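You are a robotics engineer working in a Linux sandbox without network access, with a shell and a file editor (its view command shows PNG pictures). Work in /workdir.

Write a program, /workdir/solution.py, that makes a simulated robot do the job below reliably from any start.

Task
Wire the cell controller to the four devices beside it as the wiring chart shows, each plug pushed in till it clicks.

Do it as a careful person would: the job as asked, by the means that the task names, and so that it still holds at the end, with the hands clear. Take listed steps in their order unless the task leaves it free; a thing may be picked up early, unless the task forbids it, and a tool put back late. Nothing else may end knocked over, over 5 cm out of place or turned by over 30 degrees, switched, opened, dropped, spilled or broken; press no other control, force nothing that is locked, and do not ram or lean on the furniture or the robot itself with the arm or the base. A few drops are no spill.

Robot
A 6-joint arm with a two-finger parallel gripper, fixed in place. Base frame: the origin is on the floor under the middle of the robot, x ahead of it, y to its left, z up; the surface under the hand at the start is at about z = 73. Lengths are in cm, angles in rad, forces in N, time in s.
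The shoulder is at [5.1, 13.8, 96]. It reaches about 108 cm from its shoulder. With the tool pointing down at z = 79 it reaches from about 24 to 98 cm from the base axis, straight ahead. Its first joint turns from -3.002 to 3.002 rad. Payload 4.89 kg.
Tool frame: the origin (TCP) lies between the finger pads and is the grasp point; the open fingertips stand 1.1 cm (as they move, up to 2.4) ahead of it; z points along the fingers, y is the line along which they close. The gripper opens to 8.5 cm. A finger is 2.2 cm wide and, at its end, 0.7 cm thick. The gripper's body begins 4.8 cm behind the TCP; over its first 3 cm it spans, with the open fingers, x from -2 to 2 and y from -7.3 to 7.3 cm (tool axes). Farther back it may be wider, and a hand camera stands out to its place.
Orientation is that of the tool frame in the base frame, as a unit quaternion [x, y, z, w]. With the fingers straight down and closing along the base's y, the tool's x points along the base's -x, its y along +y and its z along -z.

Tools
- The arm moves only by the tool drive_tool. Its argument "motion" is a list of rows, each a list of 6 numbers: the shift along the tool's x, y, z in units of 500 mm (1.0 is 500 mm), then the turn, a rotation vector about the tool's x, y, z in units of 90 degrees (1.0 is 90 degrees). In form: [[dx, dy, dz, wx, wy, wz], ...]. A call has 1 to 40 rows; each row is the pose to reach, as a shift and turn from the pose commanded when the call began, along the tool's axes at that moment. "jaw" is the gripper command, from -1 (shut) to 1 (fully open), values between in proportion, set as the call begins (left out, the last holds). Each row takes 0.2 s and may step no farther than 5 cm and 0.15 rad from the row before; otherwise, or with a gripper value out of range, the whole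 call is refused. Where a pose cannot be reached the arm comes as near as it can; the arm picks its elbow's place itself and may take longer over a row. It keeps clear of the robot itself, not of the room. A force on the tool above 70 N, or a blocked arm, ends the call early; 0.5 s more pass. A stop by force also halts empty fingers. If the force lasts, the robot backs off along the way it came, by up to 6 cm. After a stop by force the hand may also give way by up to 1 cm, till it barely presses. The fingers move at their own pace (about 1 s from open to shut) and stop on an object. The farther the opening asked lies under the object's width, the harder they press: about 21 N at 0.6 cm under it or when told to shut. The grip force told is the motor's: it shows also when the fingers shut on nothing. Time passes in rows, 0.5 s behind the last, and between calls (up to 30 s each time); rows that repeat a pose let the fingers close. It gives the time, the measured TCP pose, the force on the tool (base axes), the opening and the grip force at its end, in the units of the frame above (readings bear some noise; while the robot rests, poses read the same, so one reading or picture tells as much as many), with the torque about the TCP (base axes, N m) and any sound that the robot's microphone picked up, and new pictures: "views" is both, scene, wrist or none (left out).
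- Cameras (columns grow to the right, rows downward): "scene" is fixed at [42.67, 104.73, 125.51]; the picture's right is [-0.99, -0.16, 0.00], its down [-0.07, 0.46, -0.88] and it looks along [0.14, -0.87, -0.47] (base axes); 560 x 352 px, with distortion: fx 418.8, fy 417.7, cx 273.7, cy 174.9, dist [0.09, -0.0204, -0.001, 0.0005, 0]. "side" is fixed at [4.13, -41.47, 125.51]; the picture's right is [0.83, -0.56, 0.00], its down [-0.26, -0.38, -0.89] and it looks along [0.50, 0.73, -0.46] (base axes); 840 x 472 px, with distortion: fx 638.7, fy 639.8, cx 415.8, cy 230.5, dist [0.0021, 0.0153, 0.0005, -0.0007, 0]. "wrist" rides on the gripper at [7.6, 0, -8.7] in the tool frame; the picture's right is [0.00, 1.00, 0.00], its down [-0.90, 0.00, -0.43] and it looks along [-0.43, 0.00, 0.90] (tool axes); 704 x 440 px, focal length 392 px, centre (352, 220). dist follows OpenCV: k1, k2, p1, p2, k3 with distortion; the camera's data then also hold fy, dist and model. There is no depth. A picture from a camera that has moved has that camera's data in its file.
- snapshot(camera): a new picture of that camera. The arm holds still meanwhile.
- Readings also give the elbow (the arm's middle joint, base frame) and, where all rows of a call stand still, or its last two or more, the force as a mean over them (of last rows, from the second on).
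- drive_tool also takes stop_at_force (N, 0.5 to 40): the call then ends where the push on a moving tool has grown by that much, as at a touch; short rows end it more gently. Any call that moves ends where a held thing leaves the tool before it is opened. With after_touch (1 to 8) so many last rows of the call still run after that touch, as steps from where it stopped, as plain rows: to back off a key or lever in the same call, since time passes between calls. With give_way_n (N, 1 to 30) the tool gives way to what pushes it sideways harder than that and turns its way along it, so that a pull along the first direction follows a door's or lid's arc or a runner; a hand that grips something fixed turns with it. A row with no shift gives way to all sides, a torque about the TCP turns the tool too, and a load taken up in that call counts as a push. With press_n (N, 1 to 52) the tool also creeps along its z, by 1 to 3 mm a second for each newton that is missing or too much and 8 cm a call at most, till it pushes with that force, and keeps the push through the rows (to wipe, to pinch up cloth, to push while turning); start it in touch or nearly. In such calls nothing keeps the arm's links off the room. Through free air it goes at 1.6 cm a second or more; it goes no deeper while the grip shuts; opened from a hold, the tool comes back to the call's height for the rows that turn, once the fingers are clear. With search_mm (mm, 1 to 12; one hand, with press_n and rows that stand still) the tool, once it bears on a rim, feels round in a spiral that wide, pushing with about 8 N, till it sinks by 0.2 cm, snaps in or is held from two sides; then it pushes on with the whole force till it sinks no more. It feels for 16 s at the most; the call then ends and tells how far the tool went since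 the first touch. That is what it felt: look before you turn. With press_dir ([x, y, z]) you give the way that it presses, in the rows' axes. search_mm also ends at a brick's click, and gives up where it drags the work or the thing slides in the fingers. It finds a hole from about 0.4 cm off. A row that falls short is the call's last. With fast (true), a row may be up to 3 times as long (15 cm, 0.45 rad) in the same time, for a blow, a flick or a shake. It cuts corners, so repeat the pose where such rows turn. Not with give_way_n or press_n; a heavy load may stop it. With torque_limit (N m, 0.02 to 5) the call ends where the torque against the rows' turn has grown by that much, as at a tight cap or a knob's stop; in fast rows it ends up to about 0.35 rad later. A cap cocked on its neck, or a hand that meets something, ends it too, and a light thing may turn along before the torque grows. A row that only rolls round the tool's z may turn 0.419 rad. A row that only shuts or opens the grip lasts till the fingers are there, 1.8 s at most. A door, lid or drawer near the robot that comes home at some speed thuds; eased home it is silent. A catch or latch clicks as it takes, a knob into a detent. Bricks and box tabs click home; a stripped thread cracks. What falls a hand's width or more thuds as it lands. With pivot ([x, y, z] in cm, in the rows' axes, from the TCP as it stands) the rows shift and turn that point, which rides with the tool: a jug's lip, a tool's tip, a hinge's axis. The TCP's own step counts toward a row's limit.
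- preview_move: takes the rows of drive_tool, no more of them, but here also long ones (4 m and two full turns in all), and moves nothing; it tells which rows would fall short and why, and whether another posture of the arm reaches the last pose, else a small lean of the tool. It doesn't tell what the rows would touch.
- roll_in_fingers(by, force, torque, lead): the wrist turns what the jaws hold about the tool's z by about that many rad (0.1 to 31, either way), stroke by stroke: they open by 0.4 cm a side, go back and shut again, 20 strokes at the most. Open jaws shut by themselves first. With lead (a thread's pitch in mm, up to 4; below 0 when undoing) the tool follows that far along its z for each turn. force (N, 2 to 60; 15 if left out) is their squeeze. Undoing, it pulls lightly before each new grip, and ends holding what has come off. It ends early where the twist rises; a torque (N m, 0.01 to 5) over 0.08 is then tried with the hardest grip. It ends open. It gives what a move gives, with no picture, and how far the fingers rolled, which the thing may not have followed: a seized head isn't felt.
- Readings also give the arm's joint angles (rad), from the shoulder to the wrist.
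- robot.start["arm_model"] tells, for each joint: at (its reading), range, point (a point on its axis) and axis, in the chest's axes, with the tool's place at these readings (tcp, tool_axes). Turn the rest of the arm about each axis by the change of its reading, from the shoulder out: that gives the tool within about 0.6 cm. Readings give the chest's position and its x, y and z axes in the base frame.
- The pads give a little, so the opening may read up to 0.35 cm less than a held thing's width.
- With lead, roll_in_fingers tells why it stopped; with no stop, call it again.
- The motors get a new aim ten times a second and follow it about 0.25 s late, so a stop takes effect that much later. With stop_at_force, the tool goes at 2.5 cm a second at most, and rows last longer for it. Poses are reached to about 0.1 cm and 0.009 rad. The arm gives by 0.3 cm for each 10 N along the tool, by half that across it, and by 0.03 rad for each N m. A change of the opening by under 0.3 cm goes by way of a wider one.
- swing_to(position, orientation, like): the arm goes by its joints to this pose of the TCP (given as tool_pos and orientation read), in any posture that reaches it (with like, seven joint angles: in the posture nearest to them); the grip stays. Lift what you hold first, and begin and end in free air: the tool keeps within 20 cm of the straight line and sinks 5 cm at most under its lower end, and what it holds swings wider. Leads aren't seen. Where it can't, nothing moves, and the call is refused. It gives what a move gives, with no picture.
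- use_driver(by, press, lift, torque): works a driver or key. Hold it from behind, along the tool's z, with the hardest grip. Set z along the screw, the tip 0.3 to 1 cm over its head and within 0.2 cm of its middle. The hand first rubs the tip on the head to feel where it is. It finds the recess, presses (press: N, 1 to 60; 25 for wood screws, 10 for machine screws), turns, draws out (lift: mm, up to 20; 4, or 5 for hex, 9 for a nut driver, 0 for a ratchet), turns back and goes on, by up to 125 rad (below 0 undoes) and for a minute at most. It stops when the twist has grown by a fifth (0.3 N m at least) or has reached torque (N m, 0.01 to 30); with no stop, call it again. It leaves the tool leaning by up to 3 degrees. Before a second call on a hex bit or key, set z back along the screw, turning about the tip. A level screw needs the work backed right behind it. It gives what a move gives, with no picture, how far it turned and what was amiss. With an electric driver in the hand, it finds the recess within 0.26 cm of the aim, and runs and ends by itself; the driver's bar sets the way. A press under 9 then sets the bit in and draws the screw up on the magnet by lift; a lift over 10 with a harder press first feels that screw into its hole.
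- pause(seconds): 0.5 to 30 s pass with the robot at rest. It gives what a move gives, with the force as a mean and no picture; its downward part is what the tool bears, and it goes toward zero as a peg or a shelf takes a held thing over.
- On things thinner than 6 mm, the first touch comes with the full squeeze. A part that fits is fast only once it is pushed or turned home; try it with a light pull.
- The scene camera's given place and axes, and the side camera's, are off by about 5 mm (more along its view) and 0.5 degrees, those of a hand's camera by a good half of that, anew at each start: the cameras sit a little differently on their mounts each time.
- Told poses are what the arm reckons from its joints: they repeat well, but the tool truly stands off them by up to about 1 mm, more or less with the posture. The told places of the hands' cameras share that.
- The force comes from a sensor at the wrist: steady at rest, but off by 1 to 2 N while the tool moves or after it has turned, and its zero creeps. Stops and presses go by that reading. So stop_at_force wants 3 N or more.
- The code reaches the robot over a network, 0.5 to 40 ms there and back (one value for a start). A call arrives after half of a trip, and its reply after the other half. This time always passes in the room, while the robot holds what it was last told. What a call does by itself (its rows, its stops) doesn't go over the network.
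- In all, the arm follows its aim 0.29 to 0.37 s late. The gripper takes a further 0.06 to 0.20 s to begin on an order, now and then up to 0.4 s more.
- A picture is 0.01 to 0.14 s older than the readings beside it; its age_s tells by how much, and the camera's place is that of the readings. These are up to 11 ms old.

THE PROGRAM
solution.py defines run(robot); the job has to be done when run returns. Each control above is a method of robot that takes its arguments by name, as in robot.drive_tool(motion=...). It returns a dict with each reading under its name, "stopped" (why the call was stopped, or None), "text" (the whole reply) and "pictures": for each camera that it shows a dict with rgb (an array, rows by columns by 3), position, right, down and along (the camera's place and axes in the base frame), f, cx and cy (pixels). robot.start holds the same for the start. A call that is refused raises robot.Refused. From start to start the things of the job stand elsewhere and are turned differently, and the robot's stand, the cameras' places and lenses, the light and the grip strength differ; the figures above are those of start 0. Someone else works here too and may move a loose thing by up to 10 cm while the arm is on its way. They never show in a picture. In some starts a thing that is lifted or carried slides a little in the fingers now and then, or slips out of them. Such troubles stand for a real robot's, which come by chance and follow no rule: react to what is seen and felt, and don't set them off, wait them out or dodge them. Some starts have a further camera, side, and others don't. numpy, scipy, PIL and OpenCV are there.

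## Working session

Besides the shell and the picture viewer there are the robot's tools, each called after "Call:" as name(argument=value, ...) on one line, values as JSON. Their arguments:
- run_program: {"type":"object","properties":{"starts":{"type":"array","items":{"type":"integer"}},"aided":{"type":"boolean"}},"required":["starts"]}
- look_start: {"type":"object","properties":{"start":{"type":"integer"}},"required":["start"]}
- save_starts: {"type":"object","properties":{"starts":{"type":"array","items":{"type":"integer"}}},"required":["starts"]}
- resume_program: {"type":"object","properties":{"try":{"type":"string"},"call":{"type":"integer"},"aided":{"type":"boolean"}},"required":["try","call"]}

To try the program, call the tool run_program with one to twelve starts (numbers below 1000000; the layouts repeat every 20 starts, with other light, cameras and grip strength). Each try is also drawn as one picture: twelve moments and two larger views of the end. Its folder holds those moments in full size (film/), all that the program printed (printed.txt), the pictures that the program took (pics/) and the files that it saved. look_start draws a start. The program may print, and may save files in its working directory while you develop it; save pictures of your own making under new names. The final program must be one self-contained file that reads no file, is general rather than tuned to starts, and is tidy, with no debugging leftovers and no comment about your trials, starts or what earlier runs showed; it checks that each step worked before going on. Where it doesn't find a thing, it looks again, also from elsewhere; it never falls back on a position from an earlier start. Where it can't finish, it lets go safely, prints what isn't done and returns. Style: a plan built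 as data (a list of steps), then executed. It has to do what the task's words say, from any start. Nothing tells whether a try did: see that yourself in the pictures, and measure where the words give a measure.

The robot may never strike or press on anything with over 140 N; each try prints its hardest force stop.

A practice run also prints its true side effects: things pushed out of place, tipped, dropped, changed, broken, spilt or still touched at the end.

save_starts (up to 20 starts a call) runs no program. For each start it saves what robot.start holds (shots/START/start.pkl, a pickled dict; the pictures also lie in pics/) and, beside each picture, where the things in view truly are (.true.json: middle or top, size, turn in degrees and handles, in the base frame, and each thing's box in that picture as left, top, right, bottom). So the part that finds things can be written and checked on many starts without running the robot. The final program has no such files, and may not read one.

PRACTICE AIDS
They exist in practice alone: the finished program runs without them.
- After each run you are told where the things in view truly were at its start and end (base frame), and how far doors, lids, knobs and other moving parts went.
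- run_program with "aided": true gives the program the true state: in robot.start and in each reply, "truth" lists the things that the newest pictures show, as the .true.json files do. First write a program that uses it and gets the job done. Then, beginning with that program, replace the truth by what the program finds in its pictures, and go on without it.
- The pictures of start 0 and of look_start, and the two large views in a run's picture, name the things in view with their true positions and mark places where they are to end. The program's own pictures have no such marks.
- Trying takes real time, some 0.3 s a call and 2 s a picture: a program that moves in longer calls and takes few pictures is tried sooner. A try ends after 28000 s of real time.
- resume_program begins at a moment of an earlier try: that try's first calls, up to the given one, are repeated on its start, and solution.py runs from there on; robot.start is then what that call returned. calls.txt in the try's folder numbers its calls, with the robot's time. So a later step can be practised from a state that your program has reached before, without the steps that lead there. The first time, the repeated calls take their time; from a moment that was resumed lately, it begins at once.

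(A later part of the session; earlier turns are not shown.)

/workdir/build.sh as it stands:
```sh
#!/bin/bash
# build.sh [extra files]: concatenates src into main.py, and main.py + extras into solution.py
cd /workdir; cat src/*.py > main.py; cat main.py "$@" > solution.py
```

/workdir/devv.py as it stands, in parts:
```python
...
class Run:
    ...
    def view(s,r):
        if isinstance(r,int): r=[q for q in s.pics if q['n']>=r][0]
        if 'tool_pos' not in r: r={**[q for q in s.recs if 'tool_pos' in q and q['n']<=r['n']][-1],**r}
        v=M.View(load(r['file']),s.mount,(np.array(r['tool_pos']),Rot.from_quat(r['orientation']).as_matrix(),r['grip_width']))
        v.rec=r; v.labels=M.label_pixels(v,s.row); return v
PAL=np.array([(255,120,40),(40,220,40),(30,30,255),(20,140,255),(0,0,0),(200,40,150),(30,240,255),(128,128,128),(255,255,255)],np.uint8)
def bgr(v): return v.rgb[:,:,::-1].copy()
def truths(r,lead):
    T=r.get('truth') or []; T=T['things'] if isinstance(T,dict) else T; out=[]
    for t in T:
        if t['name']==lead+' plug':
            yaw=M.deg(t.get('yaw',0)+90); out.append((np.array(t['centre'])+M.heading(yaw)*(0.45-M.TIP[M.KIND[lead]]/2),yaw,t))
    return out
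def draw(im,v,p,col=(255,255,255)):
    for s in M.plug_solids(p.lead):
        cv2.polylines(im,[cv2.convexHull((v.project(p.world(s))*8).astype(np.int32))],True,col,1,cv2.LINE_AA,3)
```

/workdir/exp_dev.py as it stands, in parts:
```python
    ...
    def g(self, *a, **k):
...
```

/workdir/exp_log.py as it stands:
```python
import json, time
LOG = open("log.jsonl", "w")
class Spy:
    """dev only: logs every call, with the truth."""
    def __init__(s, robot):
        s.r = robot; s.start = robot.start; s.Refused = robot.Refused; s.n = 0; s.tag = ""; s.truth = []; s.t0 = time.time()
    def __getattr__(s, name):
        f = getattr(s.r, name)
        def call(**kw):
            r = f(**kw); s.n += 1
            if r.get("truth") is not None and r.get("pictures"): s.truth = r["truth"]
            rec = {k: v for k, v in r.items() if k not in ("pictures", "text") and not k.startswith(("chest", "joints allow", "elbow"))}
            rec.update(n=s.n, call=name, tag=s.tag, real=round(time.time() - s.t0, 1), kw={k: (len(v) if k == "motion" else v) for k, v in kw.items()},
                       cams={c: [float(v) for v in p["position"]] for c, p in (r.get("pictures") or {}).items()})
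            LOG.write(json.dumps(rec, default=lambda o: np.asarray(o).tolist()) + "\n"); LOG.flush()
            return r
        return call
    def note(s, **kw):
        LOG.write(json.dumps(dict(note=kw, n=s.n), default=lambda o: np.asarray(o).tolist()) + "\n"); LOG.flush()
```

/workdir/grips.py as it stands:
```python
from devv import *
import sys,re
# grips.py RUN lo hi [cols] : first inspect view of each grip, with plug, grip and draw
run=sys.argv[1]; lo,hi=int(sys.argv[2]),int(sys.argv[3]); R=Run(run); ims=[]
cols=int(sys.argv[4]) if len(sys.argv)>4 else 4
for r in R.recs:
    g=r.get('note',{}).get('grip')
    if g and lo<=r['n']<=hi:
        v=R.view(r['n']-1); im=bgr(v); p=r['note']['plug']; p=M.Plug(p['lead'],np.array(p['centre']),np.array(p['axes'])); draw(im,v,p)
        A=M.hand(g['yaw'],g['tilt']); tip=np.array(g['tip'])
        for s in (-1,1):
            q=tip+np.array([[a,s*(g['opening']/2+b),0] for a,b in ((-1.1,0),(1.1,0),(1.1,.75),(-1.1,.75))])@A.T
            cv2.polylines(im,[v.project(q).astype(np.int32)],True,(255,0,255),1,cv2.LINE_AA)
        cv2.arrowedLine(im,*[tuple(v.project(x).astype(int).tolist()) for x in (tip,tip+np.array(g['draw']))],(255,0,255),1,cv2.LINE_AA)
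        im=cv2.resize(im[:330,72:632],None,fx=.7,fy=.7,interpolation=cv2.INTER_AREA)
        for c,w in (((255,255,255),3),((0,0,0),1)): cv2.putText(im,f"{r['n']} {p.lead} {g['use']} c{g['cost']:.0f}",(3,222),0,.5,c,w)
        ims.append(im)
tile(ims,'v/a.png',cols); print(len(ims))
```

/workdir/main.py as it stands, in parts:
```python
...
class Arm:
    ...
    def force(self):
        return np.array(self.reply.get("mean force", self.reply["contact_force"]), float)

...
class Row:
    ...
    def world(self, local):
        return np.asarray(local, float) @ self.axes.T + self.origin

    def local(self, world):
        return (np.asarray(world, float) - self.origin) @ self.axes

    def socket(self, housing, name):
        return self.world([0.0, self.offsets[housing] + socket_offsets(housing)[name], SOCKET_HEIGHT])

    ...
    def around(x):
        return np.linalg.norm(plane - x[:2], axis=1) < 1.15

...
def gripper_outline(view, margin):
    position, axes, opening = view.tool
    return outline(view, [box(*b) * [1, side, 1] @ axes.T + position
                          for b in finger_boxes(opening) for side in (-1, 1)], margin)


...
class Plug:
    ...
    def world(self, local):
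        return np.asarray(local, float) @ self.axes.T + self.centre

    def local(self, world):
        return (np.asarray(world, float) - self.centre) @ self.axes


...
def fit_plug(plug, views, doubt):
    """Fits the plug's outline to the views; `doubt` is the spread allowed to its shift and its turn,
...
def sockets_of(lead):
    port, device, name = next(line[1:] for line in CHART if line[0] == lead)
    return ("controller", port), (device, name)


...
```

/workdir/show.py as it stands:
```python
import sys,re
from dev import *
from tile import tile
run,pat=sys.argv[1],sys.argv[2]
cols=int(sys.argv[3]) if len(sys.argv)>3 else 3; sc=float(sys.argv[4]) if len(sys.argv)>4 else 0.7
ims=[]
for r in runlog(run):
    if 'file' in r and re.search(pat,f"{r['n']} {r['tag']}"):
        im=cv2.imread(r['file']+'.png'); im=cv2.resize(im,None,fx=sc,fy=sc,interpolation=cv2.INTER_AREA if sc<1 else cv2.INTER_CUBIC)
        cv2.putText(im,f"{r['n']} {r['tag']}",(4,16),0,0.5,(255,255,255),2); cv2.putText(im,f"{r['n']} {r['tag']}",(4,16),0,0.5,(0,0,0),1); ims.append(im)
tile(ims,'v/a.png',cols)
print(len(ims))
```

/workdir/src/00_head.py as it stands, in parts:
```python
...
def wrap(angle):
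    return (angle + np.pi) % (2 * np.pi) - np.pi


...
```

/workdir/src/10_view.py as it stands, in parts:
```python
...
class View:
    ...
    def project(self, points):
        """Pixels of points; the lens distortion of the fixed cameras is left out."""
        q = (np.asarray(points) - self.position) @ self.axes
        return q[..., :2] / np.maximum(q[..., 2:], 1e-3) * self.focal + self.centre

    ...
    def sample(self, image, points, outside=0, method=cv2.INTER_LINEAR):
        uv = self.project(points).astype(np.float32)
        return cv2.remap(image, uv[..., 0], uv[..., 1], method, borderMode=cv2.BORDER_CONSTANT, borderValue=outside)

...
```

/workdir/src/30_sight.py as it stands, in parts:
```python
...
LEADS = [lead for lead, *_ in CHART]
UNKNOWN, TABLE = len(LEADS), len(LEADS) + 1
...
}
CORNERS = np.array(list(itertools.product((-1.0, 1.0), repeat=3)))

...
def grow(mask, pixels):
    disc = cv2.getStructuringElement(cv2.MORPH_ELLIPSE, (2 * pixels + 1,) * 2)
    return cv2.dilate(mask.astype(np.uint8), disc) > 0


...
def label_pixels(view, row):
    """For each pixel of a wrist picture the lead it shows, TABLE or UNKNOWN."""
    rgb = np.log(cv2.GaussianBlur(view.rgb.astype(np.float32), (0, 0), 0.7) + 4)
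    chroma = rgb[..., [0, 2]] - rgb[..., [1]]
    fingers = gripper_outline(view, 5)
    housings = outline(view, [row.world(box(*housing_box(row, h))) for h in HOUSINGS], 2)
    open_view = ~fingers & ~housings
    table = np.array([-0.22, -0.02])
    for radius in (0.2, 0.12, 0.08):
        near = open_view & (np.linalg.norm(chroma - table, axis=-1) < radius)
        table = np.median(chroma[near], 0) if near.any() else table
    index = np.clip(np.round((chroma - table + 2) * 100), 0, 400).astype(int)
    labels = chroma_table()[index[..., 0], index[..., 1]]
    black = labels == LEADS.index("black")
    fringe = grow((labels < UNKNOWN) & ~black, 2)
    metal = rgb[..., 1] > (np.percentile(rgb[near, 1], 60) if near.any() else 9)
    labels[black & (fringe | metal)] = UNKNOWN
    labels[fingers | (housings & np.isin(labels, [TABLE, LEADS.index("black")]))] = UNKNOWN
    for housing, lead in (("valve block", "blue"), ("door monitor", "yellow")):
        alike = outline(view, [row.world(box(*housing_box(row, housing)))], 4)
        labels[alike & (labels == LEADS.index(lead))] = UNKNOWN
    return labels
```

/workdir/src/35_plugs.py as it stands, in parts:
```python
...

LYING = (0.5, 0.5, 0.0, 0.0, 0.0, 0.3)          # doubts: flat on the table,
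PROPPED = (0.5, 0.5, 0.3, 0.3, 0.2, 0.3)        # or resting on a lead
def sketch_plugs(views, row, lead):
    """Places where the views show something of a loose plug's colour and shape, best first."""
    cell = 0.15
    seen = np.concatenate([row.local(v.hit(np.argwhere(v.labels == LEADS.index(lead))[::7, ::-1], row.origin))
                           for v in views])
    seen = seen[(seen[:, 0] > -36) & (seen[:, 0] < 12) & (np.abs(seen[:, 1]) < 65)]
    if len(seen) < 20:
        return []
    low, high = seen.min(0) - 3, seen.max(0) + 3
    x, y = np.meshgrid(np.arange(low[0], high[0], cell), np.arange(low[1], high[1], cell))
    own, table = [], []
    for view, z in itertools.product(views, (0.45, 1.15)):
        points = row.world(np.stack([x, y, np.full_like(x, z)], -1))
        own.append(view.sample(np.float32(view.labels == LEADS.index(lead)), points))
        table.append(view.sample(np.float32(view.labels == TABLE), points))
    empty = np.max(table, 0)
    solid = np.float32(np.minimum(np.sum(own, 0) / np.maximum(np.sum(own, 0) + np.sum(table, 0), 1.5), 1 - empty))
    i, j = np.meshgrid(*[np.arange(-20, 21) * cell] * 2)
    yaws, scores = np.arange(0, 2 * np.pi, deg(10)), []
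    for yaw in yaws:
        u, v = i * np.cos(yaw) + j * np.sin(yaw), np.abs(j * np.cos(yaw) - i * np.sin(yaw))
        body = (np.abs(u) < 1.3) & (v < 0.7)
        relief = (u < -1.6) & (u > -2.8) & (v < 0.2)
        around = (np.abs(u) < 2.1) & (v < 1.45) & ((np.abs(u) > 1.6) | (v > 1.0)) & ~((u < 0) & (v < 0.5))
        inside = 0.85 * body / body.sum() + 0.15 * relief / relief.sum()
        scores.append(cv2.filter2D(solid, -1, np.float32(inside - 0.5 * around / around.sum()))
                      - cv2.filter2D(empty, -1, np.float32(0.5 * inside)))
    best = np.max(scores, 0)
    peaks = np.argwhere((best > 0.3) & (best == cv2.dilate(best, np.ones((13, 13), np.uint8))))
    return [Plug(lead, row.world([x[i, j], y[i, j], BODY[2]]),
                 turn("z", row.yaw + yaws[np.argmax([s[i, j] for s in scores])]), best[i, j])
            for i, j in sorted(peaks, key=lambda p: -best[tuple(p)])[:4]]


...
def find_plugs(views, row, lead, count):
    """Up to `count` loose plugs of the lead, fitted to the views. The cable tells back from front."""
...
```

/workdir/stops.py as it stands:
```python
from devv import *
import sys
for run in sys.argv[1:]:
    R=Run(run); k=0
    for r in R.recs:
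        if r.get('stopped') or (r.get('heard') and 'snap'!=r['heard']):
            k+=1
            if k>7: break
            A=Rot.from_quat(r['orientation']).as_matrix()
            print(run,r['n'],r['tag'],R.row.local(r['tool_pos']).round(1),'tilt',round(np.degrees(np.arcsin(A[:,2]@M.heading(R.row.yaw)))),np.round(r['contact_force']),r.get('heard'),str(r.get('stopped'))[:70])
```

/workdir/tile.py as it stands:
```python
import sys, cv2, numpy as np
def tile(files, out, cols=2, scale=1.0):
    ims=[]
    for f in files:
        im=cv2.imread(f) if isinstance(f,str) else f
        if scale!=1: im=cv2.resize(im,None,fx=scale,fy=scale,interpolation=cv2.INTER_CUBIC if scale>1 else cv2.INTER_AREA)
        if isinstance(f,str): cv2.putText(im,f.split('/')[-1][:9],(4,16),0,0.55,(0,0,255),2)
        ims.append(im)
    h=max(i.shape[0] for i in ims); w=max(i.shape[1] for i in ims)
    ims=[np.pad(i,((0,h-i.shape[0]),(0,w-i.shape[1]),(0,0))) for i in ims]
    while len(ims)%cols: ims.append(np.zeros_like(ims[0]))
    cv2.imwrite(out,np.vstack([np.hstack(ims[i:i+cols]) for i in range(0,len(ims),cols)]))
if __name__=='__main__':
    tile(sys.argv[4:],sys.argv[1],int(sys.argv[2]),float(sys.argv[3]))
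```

View /workdir/v/b.png

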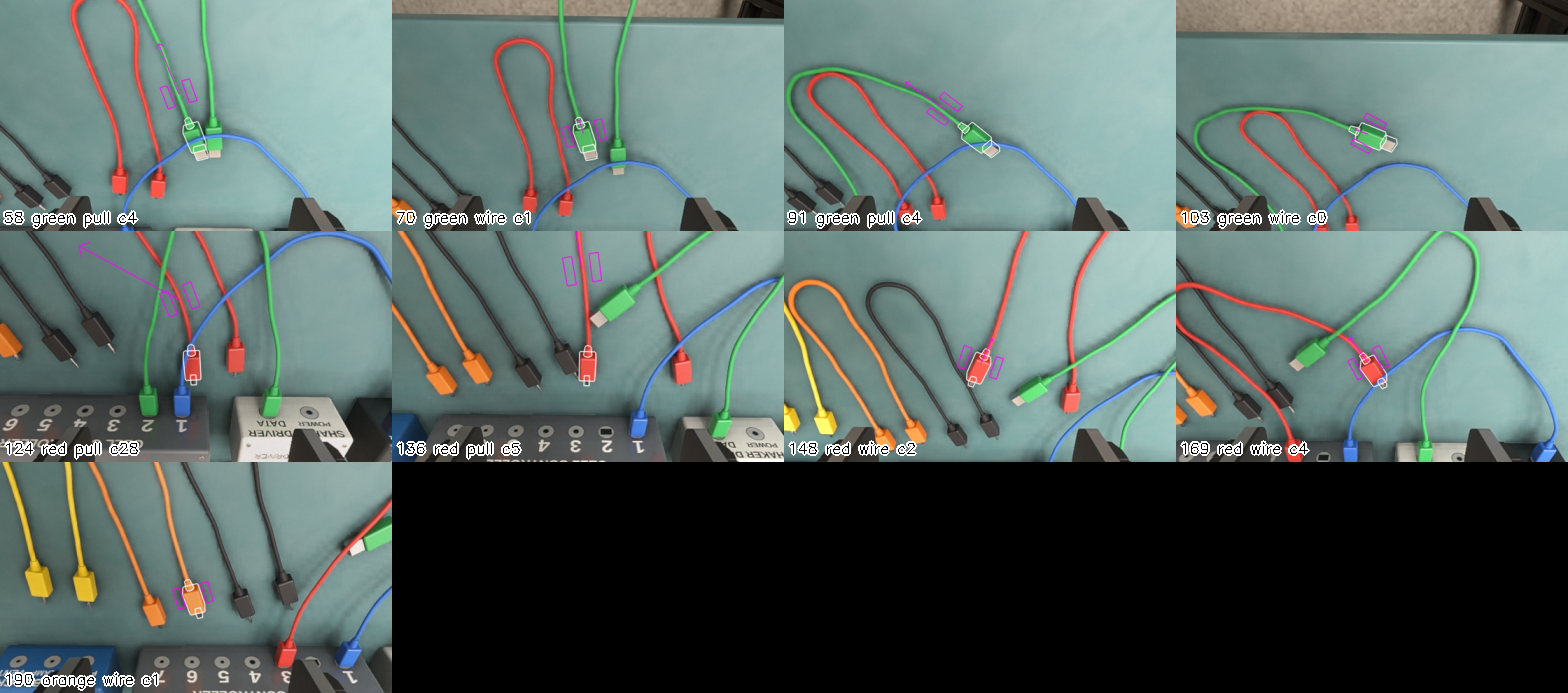

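View /workdir/v/a.png

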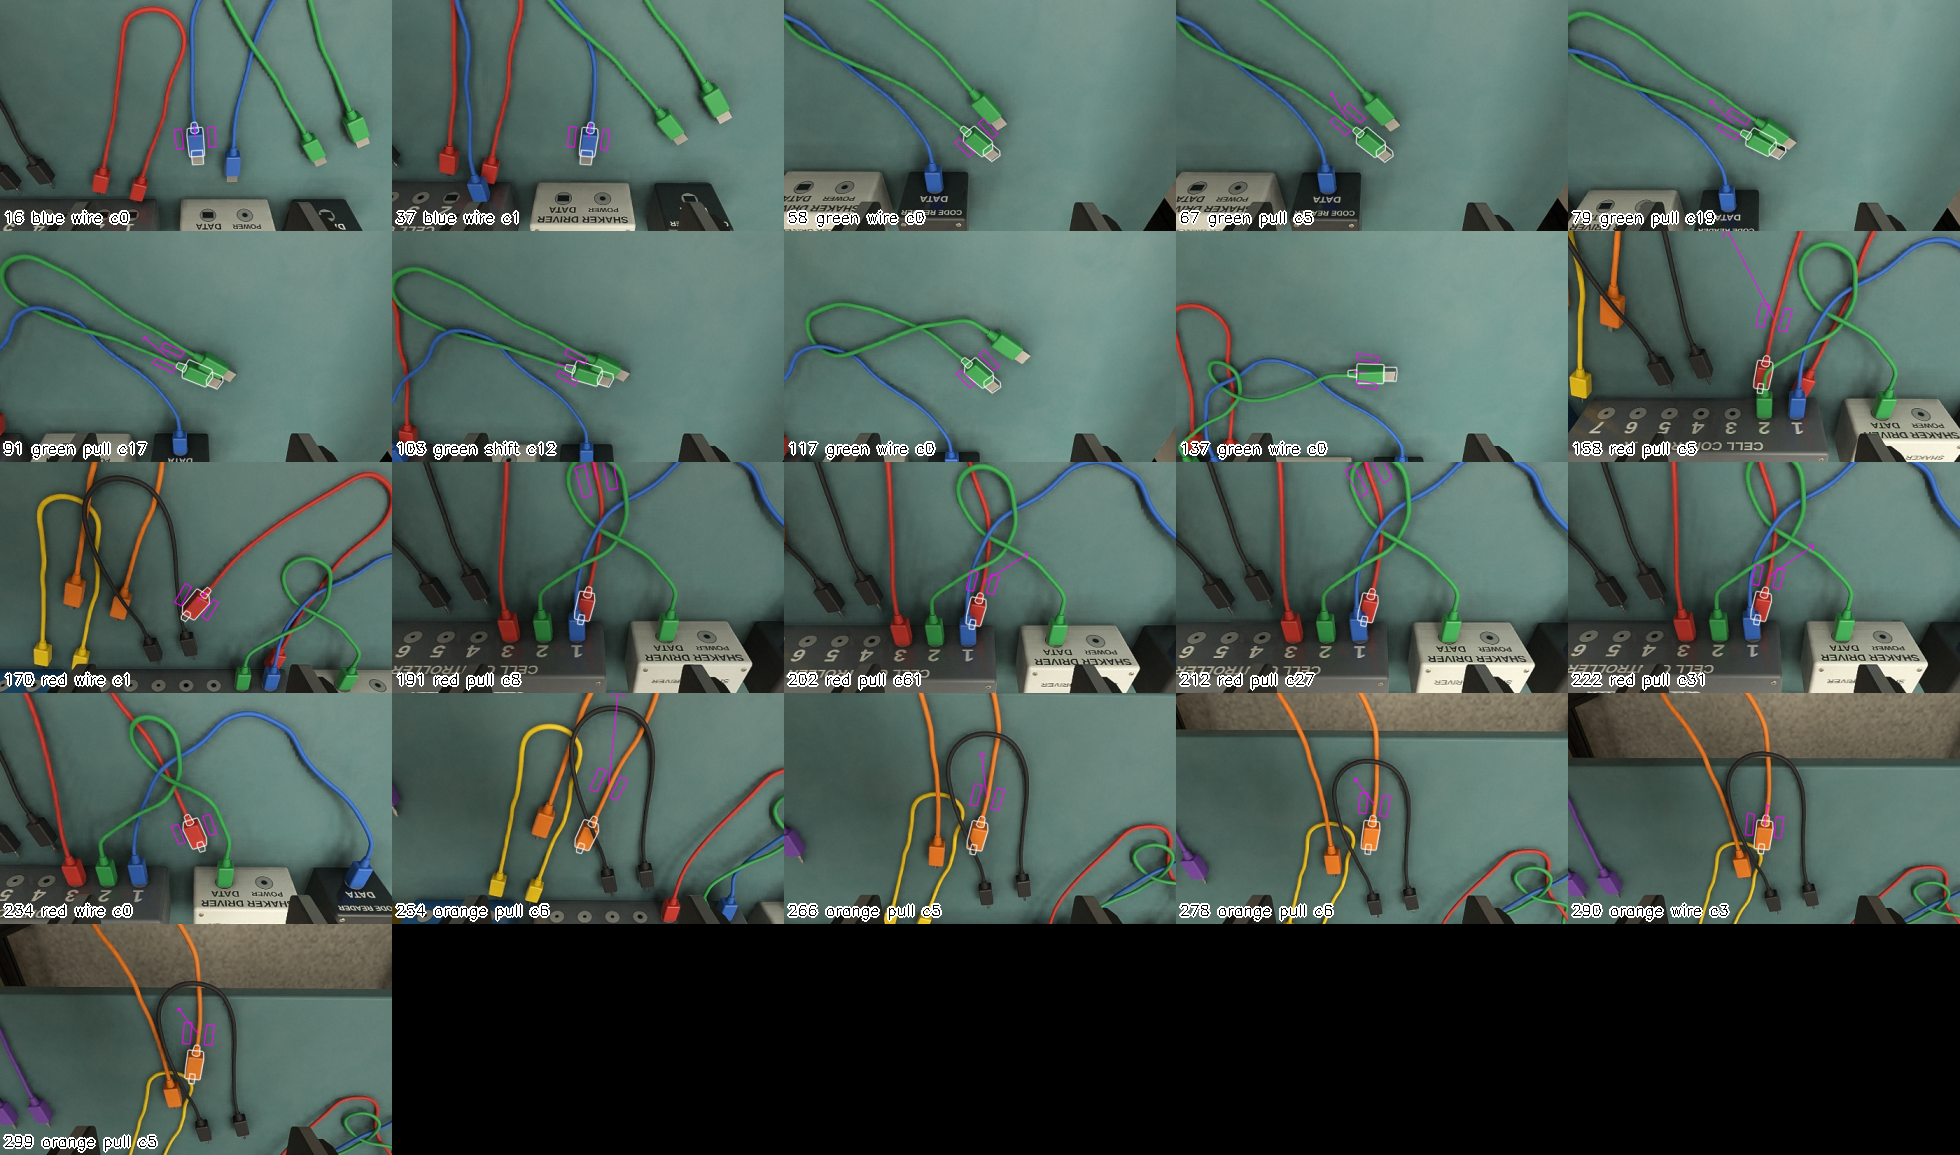

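```bash
cd /workdir && python - <<'E'
s=open('grips.py').read()
s=s.replace("run=sys.argv[1]; lo,hi=int(sys.argv[2]),int(sys.argv[3]); R=Run(run); ims=[]","lo,hi=int(sys.argv[2]),int(sys.argv[3]); ims=[]; pat=sys.argv[5] if len(sys.argv)>5 else ''")
s=s.replace("for r in R.recs:","for run,R,r in ((n,R,r) for n in sys.argv[1].split(',') for R in [Run(n)] for r in R.recs):")
s=s.replace("lo<=r['n']<=hi:","lo<=r['n']<=hi and re.search(pat,g['use']):").replace("f\"{r['n']} {p.lead}","f\"{run[9:]}:{r['n']} {p.lead}")
open('grips.py','w').write(s)
E
python grips.py 008_start0,008_start1,008_start9,008_start19 0 500 5 pull
```

```text
20
```

View /workdir/v/a.png

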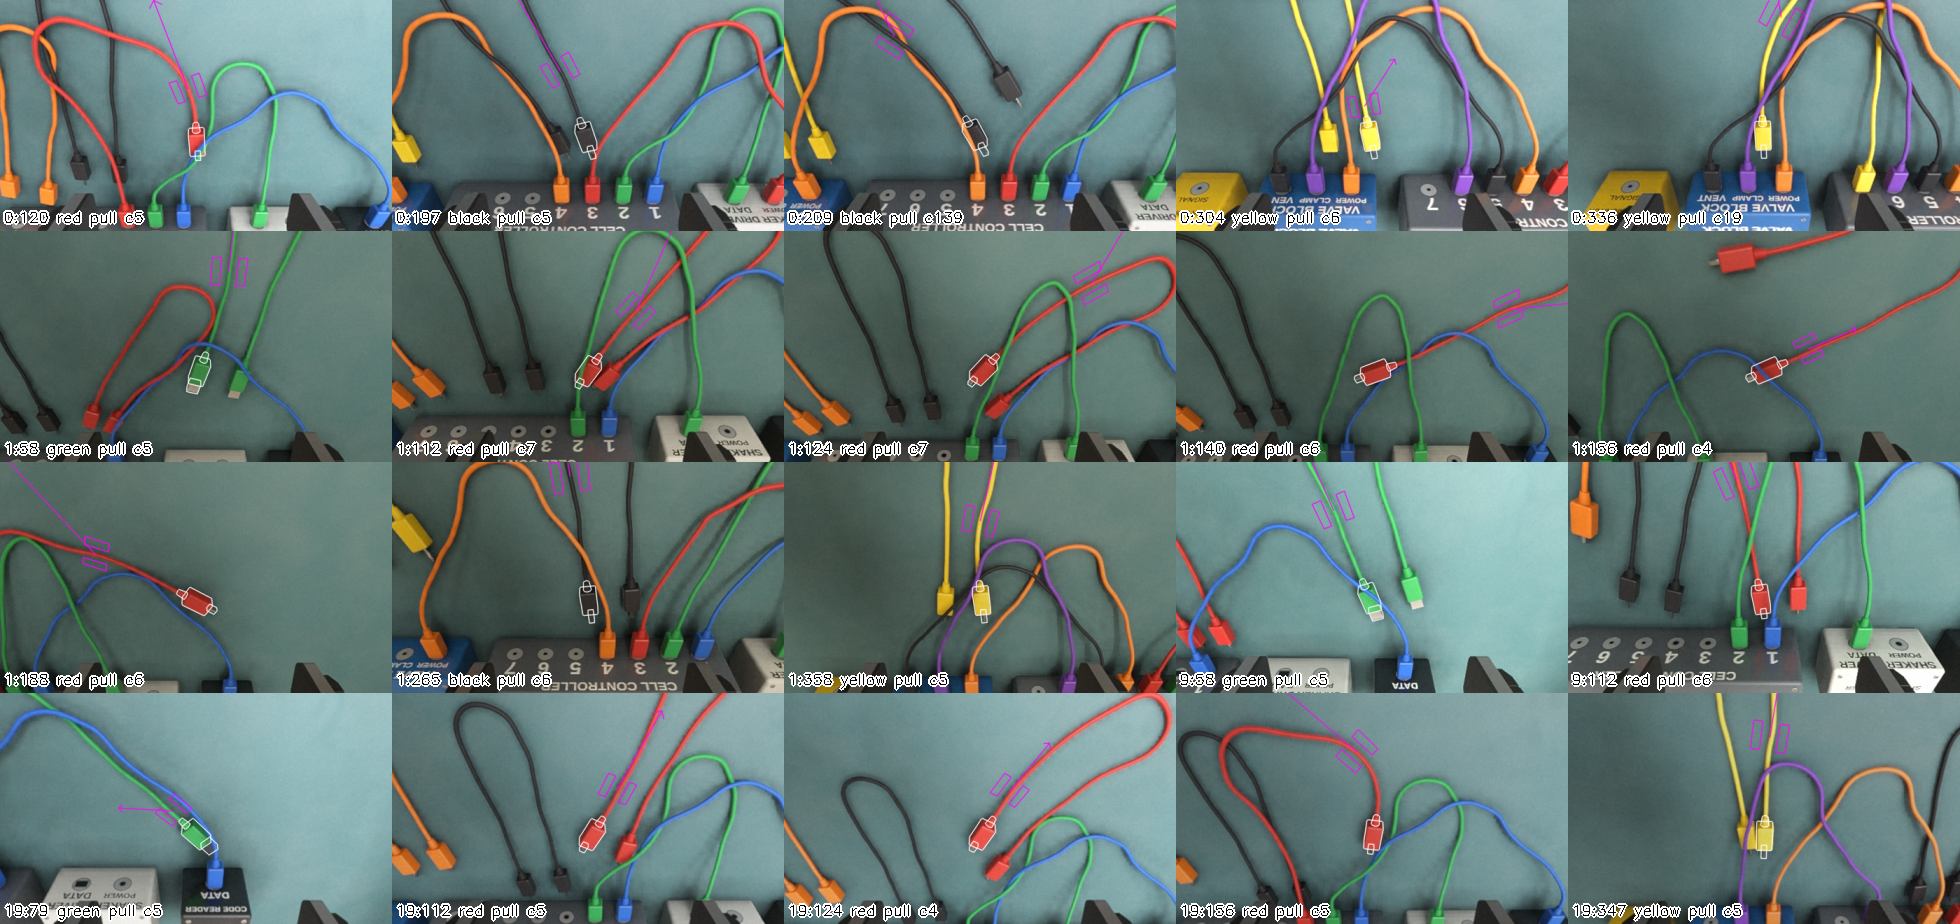

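```bash
cd /workdir && python - <<'E'
from devv import *
R=Run('008_start4')
for r in R.recs:
    if 'tool_pos' in r and 124<r['n']<135: print(r['n'],r['t'],r['tag'],R.row.local(r['tool_pos']).round(1),np.round(r['contact_force'],1),r['grip_width'],r.get('heard'),r['kw'])
E
python show.py 008_start4 "^(122|123|125|133) " 2 0.9
```

```text
125 246.8 red take [-11.6   9.9   7.5] [-1.3  1.3  0.7] 1.39 None {'motion': 8, 'views': 'wrist', 'jaw': -0.6705882352941177}
126 247.8 red take [-11.3  10.    5.6] [-1.3  1.7  0.1] 1.39 None {'motion': 1, 'views': 'none'}
127 249.9 red take [-11.2  10.1   2.5] [ 0.3 -0.1  0.2] 1.39 None {'motion': 5, 'views': 'none', 'stop_at_force': 6}
128 251.4 red take [-11.2  10.1   2.5] [ 0.3 -0.2  0.5] 0.31 None {'motion': 2, 'views': 'none', 'jaw': -1.0}
129 256.1 red take [-15.1   2.7   2.8] [2.  1.4 0.6] 0.31 None {'motion': 10, 'views': 'none', 'stop_at_force': 6}
130 257.4 red let_go [-15.1   2.7   2.7] [2.6 2.2 0.7] 1.16 None {'motion': 2, 'views': 'none', 'jaw': -0.7152941176470589}
131 258.7 red let_go [-15.3   2.6   8.4] [10.3  5.6 -3.8] 1.19 None {'motion': 3, 'views': 'none'}
132 259.8 red locate [-15.    2.8  12.1] [ 23.1  12.1 -14.2] 1.19 None {'motion': 2, 'views': 'none'}
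133 261.8 red locate [-7.6  9.4 20.1] [-1.5 -0.3 -1.1] 8.53 pop {'motion': 6, 'views': 'wrist', 'jaw': 1.0}
134 263.4 red inspect [-7.8 12.6 15.1] [-1.2  0.  -0.6] 8.53 None {'motion': 4, 'views': 'wrist', 'jaw': 1.0}
4
```

View /workdir/v/a.png

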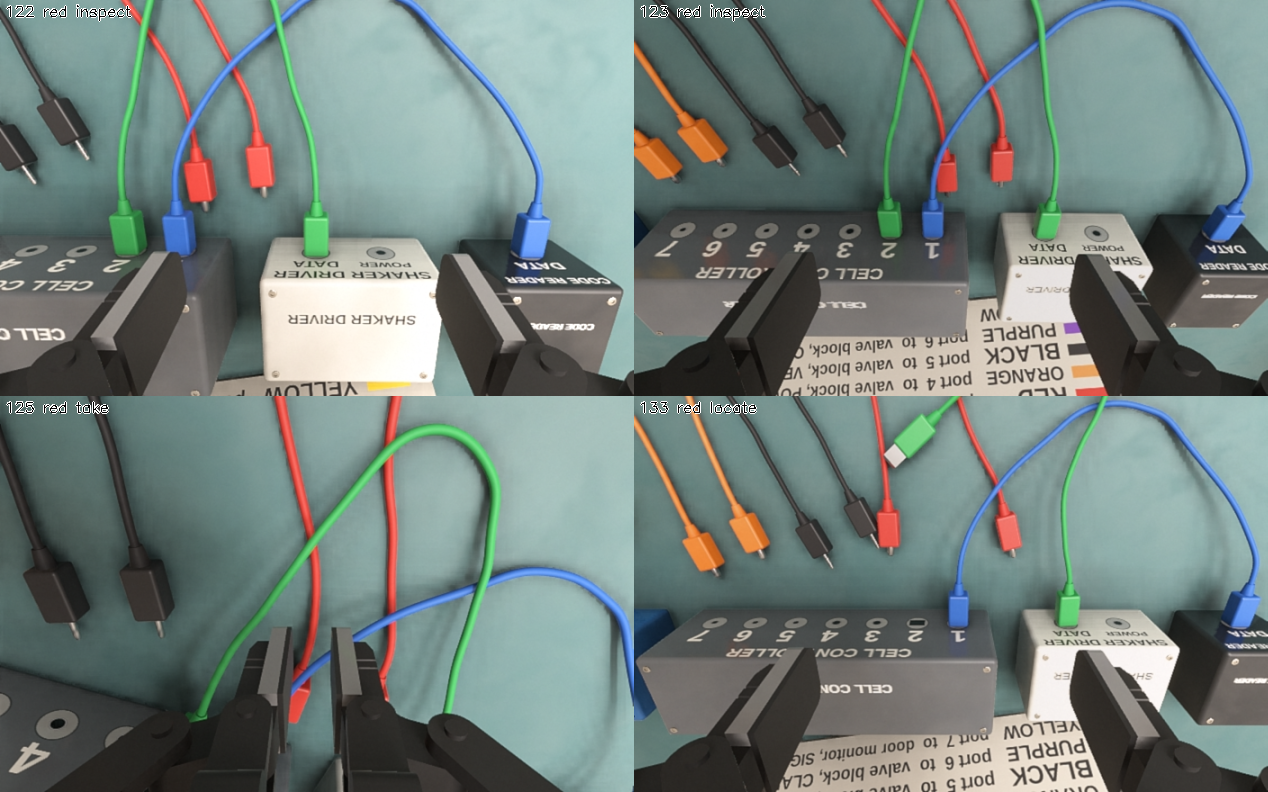

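```bash
cd /workdir
cat >> devv.py <<'E'
def top(R,views,z=0.7,s=7,x0=-34,x1=3,y0=-48,y1=48):
    Y,X=np.meshgrid(np.arange(y1,y0,-1/s),np.arange(x1,x0,-1/s)); P=R.row.world(np.stack([X,Y,np.full_like(X,z)],-1))
    best=np.full(X.shape,1e9); out=np.zeros(X.shape+(3,),np.uint8)
    for v in views:
        ok=v.sample(np.float32(~M.gripper_outline(v,4)),P)>.5; d=np.where(ok,np.linalg.norm(P-v.position,axis=-1),1e9)
        m=d<best; out[m]=v.sample(bgr(v),P)[m]; best[m]=d[m]
    return out,(lambda q:np.stack([(y1-np.asarray(q)[...,1])*s,(x1-np.asarray(q)[...,0])*s],-1).astype(np.int32))
E
cat > t_arch.py <<'E'
from devv import *
ims=[]
for run in ('008_start0','008_start1','008_start4','008_start9','008_start19','008_start15'):
    R=Run(run); vs=[R.view(r) for r in R.pics[-4:]]; im,px=top(R,vs,1.6,9,x0=-27)
    for lead in M.LEADS:
        a,b=[R.row.local(R.row.socket(*s))[1] for s in M.sockets_of(lead)]
        d=np.sqrt(15**2-((a-b)/2)**2)
        cv2.polylines(im,[px(np.array([(0,a),(-6,a),(-6-d,(a+b)/2),(-6,b),(0,b)]))],False,(255,255,255),1,cv2.LINE_AA)
    ims.append(im)
tile(ims,'v/a.png',2)
E
python t_arch.py
```

```text
(no output)
```

View /workdir/v/a.png

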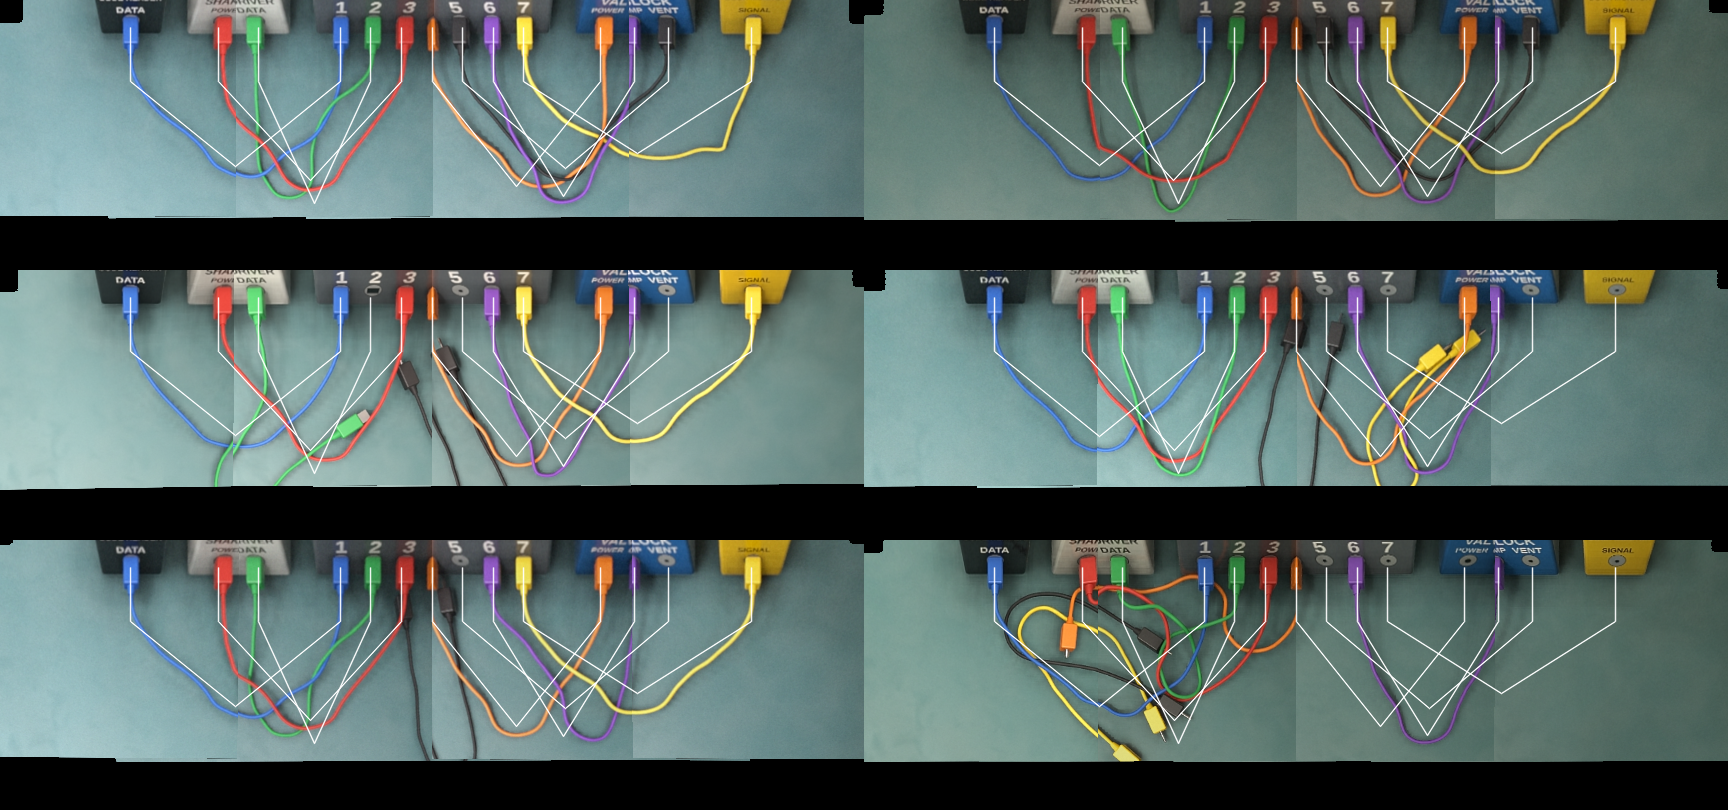

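```bash
cd /workdir && cat > t_slip.py <<'E'
from devv import *
import sys
for run in sys.argv[1:]:
    R=Run(run); held=None; out=[]; ns=0
    for r in R.recs:
        if 'held' in r.get('note',{}): held=r['note']['held']
        if 'search_mm' in r.get('kw',{}): out.append(f"SEARCH{r['n']}")
        if 'file' in r and r['tag'].endswith('carry'):
            A=Rot.from_quat(r['orientation']).as_matrix(); c=np.array(r['tool_pos'])+A@held['centre']; T=truths(r,held['lead'])
            if T:
                tc,yaw,t=min(T,key=lambda t:np.linalg.norm(t[0]-c)); d=(tc-c)@R.row.axes
                out.append(f"{r['n']}:{d[0]:.2f},{d[2]:.2f},{t.get('tilt')}")
    print(run,' '.join(out))
E
python t_slip.py 008_start{0,1,4,9,15,19}
python - <<'E'
s=open('/workdir/src/35_plugs.py').read()
s=s.replace("seen = seen[(seen[:, 0] > -36) & (seen[:, 0] < 12) & (np.abs(seen[:, 1]) < 65)]","seen = seen[np.all((seen[:, :2] > AREA[0]) & (seen[:, :2] < AREA[1]), 1)]")
s=s.replace("low, high = seen.min(0) - 3, seen.max(0) + 3","low, high = seen.min(0) - 2.5, seen.max(0) + 2.5")
s=s.replace('''        scores.append(cv2.filter2D(solid, -1, np.float32(inside - 0.5 * around / around.sum()))
                      - cv2.filter2D(empty, -1, np.float32(0.5 * inside)))''','''        around = np.float32(around / around.sum())
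        scores.append(cv2.filter2D(solid, -1, np.float32(inside - 0.5 * around))
                      - cv2.filter2D(empty, -1, np.float32(0.5 * inside))
                      + np.minimum(cv2.filter2D(empty, -1, around) - 0.5, 0))''')
s=s.replace("    best = np.max(scores, 0)\n","    best = np.max(scores, 0) * (x < -0.7)\n")
s=s.replace("LYING = (","AREA = (-33, -56), (1, 46)                      # where loose leads may lie, in the row frame\nLYING = (")
open('/workdir/src/35_plugs.py','w').write(s)
E
./build.sh exp_log.py exp_dev.py; cat > t_map.py <<'E'
from devv import *
import time,sys
for run in sys.argv[1:]:
    R=Run(run); vs=[R.view(r) for r in R.pics if r['tag'].endswith('scan')][:4]; t0=time.time()
    S={l:M.sketch_plugs(vs,R.row,l) for l in M.LEADS}; t1=time.time()
    P={l:M.find_plugs(vs,R.row,l,2) for l in M.LEADS}
    print(run,round(t1-t0,1),round(time.time()-t1,1),' | '.join(l[:3]+' '+' '.join(f"{s.match:.2f}" for s in S[l])+' / '+' '.join(f"{s.match:.2f}" for s in P[l]) for l in S))
E
python t_map.py 008_start{0,1,4,9,15,19}
```

```text
008_start0 24:-0.05,-0.18,90 45:-0.03,-0.09,90 66:-0.03,-0.10,90 87:-0.11,-0.10,90 107:0.00,-0.14,89 140:0.02,-0.22,90 160:-0.04,-0.18,90 180:-0.01,-0.14,90 229:0.13,-0.17,98 250:0.01,-0.10,90
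008_start1 24:-0.02,-0.13,90 45:0.01,-0.15,90 78:0.03,-0.14,88 99:0.05,-0.11,90 175:0.01,-0.13,90 207:0.02,-0.05,90 227:-0.04,-0.09,90 248:0.01,-0.07,90 285:-0.17,-0.16,90 305:0.03,-0.13,90
008_start4 24:0.04,-0.01,90 45:0.07,-0.02,90 78:0.01,0.01,90 111:0.06,0.02,89 156:-0.02,-0.01,90 177:0.07,-0.05,89 197:0.05,-0.04,90 217:0.05,-0.02,90
008_start9 24:0.05,-0.01,90 45:0.03,-0.07,90 78:0.04,0.00,90 99:0.04,-0.05,90 132:0.07,-0.11,90 152:0.04,-0.07,90 172:0.10,-0.03,90 193:0.08,0.02,90
008_start15 24:0.10,0.09,90 45:0.07,0.10,90 124:0.12,0.05,89 145:0.01,0.17,91 178:0.05,0.16,90 241:0.05,0.12,90 331:0.06,0.17,90
008_start19 24:0.07,0.08,90 45:0.04,0.18,90 66:0.02,0.16,90 99:0.09,0.10,90 143:0.11,0.15,90 176:0.15,0.15,90 196:0.09,0.13,90 216:0.09,0.08,90
008_start0 1.5 10.0 blu 0.94 0.90 / 0.98 0.98 | gre 0.95 0.89 / 0.98 0.98 | red 0.94 0.94 / 0.99 0.99 | ora 0.95 0.93 / 0.99 0.99 | bla 0.89 0.78 / 0.94 0.81 | pur 0.97 0.95 / 0.98 0.98 | yel 0.98 0.95 / 0.98 0.98
008_start1 1.5 9.1 blu 0.98 0.94 / 0.98 0.98 | gre 0.98 0.97 / 0.98 0.98 | red 0.95 0.95 / 0.99 0.99 | ora 0.96 0.95 / 0.99 0.99 | bla 0.85 0.84 / 0.91 0.90 | pur 0.97 0.96 / 0.98 0.98 | yel 0.98 0.96 / 0.99 0.98
008_start4 1.5 9.1 blu 0.96 0.96 / 0.97 0.97 | gre 0.96 0.94 / 0.98 0.97 | red 0.96 0.96 / 0.99 0.99 | ora 0.95 0.93 / 0.99 0.99 | bla 0.83 0.83 / 0.94 0.92 | pur 0.95 0.94 / 0.98 0.98 | yel 0.97 0.94 / 0.99 0.98
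008_start9 1.2 8.4 blu 0.97 0.96 / 0.99 0.98 | gre 0.98 0.96 / 0.98 0.98 | red 0.95 0.94 / 0.99 0.99 | ora 0.97 0.97 / 0.99 0.99 | bla 0.73 0.68 / 0.90 0.80 | pur 0.97 0.95 / 0.98 0.98 | yel 0.99 0.99 / 0.99 0.98
008_start15 1.5 9.0 blu 0.97 0.92 / 0.98 0.97 | gre 0.96 0.94 / 0.98 0.98 | red 0.97 0.93 / 0.99 0.99 | ora 0.98 0.97 / 0.99 0.98 | bla 0.77 0.60 / 0.85 0.80 | pur 0.97 0.96 / 0.98 0.98 | yel 0.98 0.96 / 0.98 0.98
008_start19 1.5 9.6 blu 0.97 0.94 / 0.98 0.97 | gre 0.96 0.95 / 0.97 0.97 | red 0.98 0.97 / 0.99 0.99 | ora 0.96 0.96 / 0.99 0.99 | bla 0.57 0.53 / 0.81 0.77 | pur 0.98 0.98 / 0.98 0.98 | yel 0.98 0.96 / 0.98 0.98
```

```bash
cd /workdir && cat > t_blk.py <<'E'
from devv import *
ims=[]
for run in ('008_start19','008_start9','008_start15','008_start0'):
    R=Run(run); vs=[R.view(r) for r in R.pics if r['tag'].endswith('scan')][:4]
    P=M.find_plugs(vs,R.row,'black',2); c=np.mean([p.centre for p in P],0); print(run,[round(p.match,2) for p in P],[round(s.match,2) for s in M.sketch_plugs(vs,R.row,'black')])
    v=vs[1]; u,w=v.project(c).astype(int); a=(slice(max(w-55,0),w+45),slice(u-55,u+55)); im=PAL[v.labels]
    for p in P: draw(im,v,p,(0,0,255))
    ims+=[cv2.resize(i[a],(440,400),interpolation=cv2.INTER_NEAREST) for i in (bgr(v),im)]
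tile(ims,'v/a.png',4)
E
python t_blk.py
```

```text
008_start19 [np.float64(0.81), np.float64(0.77)] [np.float32(0.57), np.float32(0.53)]
008_start9 [np.float64(0.9), np.float64(0.8)] [np.float32(0.73), np.float32(0.68)]
008_start15 [np.float64(0.85), np.float64(0.8)] [np.float32(0.77), np.float32(0.6)]
008_start0 [np.float64(0.94), np.float64(0.81)] [np.float32(0.89), np.float32(0.78)]
```

View /workdir/v/a.png

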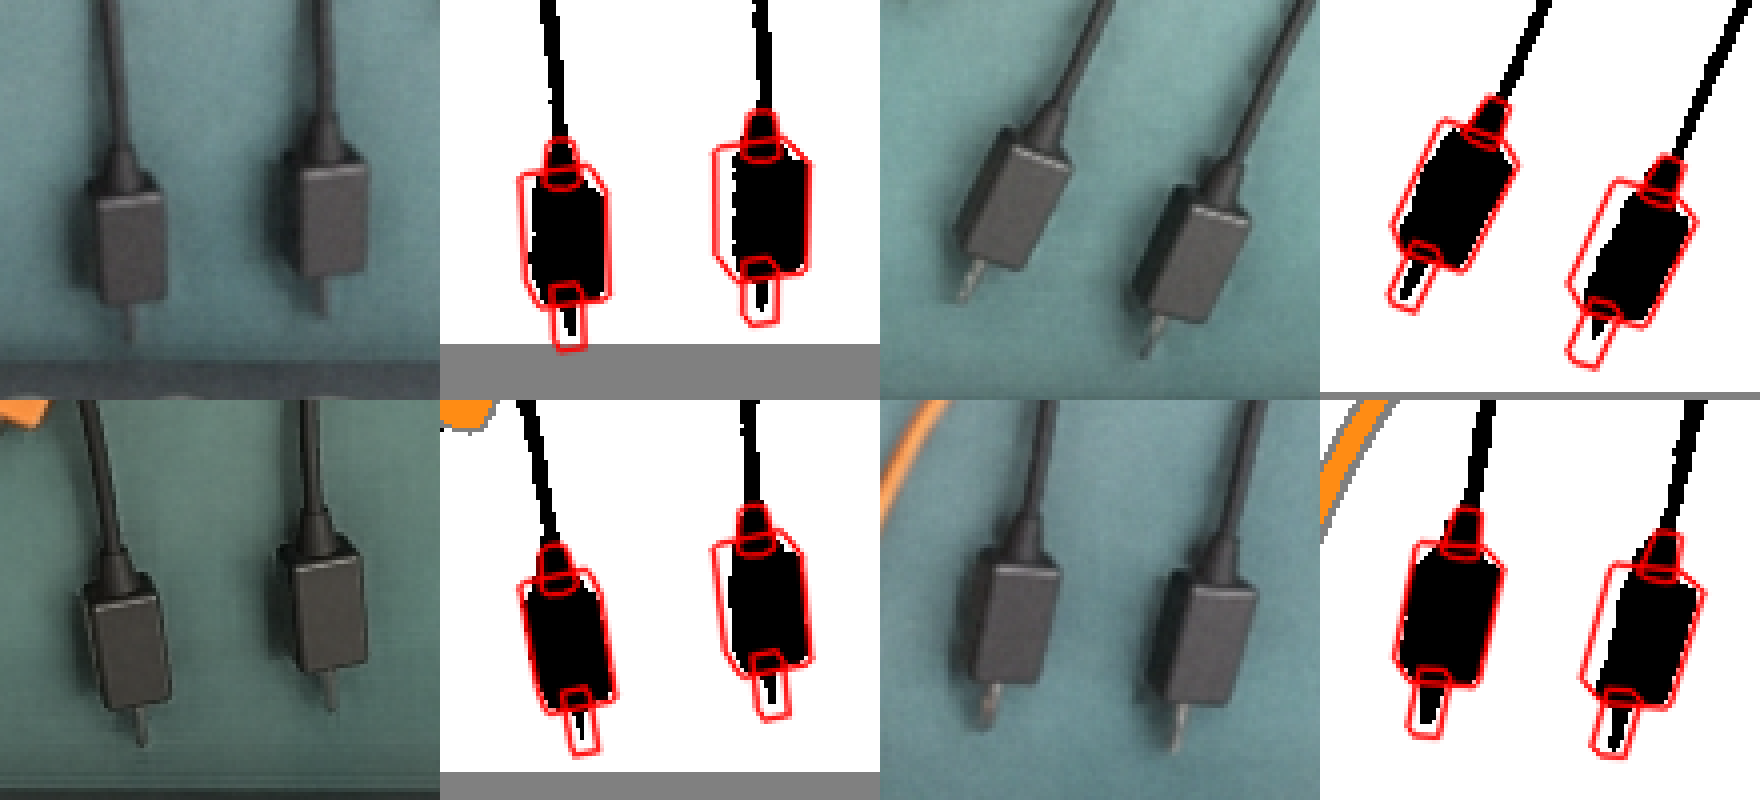

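```bash
cd /workdir && python - <<'E'
s=open('/workdir/src/30_sight.py').read()
s=s.replace('''    labels[black & (fringe | metal)] = UNKNOWN
''','''    labels[black & (fringe | metal)] = UNKNOWN
    # A black plug's sides mirror the table's colour, but are darker than any shadow around them.
    black = cv2.morphologyEx(np.uint8(black & ~fringe & ~metal & open_view), cv2.MORPH_OPEN, np.ones((2, 2)))
    shade = rgb[..., 1] - cv2.morphologyEx(rgb[..., 1], cv2.MORPH_CLOSE, np.ones((61, 61), np.uint8))
    beside = (labels == TABLE) & grow(black, 11)
    labels[beside & (shade < np.log(SH[1]))] = UNKNOWN
    labels[beside & ((shade < np.log(SH[0])) | grow(black, 1) & (shade < np.log(SH[2])))] = LEADS.index("black")
''').replace("CORNERS = np","SH = [0.47, 0.55, 0.75]\nCORNERS = np")
open('/workdir/src/30_sight.py','w').write(s)
E
./build.sh exp_log.py exp_dev.py; cat > t_blk2.py <<'E'
from devv import *
Rs=[Run('008_start%d'%k) for k in (0,1,4,9,15,19)]
for SH in ([.01,.01,.01],[.01,.55,.01],[.47,.55,.75],[.4,.55,.7],[.3,.6,.01]):
    M.SH[:]=SH; E=[]
    for R in Rs:
        rs=[r for r in R.pics if r['tag'].endswith('scan')][:4]; vs=[R.view(r) for r in rs]
        off=np.mean([(lambda p,T:min((t[0]-p.centre for t in T),key=np.linalg.norm))(M.fit_plug(s,vs,M.LYING),truths(rs[2],'red')+truths(rs[1],'red')) for s in M.sketch_plugs(vs,R.row,'red')[:2]],0)
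        for s in M.sketch_plugs(vs,R.row,'black')[:2]:
            p=M.fit_plug(s,vs,M.LYING); c,yaw,t=min(truths(rs[1],'black')+truths(rs[2],'black'),key=lambda t:np.linalg.norm(t[0]-p.centre))
            E.append([*p.local(c-off)[:2],np.degrees(M.wrap(yaw-p.yaw)),s.match,p.match])
    E=np.array(E); print(SH,len(E),'mean',E.mean(0).round(2),'absmax',np.abs(E[:,:3]).max(0).round(2),'min',E[:,3:].min(0).round(2))
E
python t_blk2.py
```

```text
[0.01, 0.01, 0.01] 12 mean [-0.01  0.03 -0.03  0.74  0.86] absmax [0.09 0.15 1.24] min [0.53 0.77]
[0.01, 0.55, 0.01] 12 mean [-0.    0.04 -0.24  0.89  0.96] absmax [0.07 0.13 1.34] min [0.82 0.94]
[0.47, 0.55, 0.75] 12 mean [-0.07  0.06  0.76  0.93  0.9 ] absmax [0.15 0.17 2.64] min [0.87 0.82]
[0.4, 0.55, 0.7] 12 mean [-0.05  0.05  0.45  0.92  0.93] absmax [0.13 0.14 1.7 ] min [0.86 0.85]
[0.3, 0.6, 0.01] 12 mean [ 0.    0.04 -0.2   0.91  0.96] absmax [0.07 0.14 1.12] min [0.84 0.94]
```

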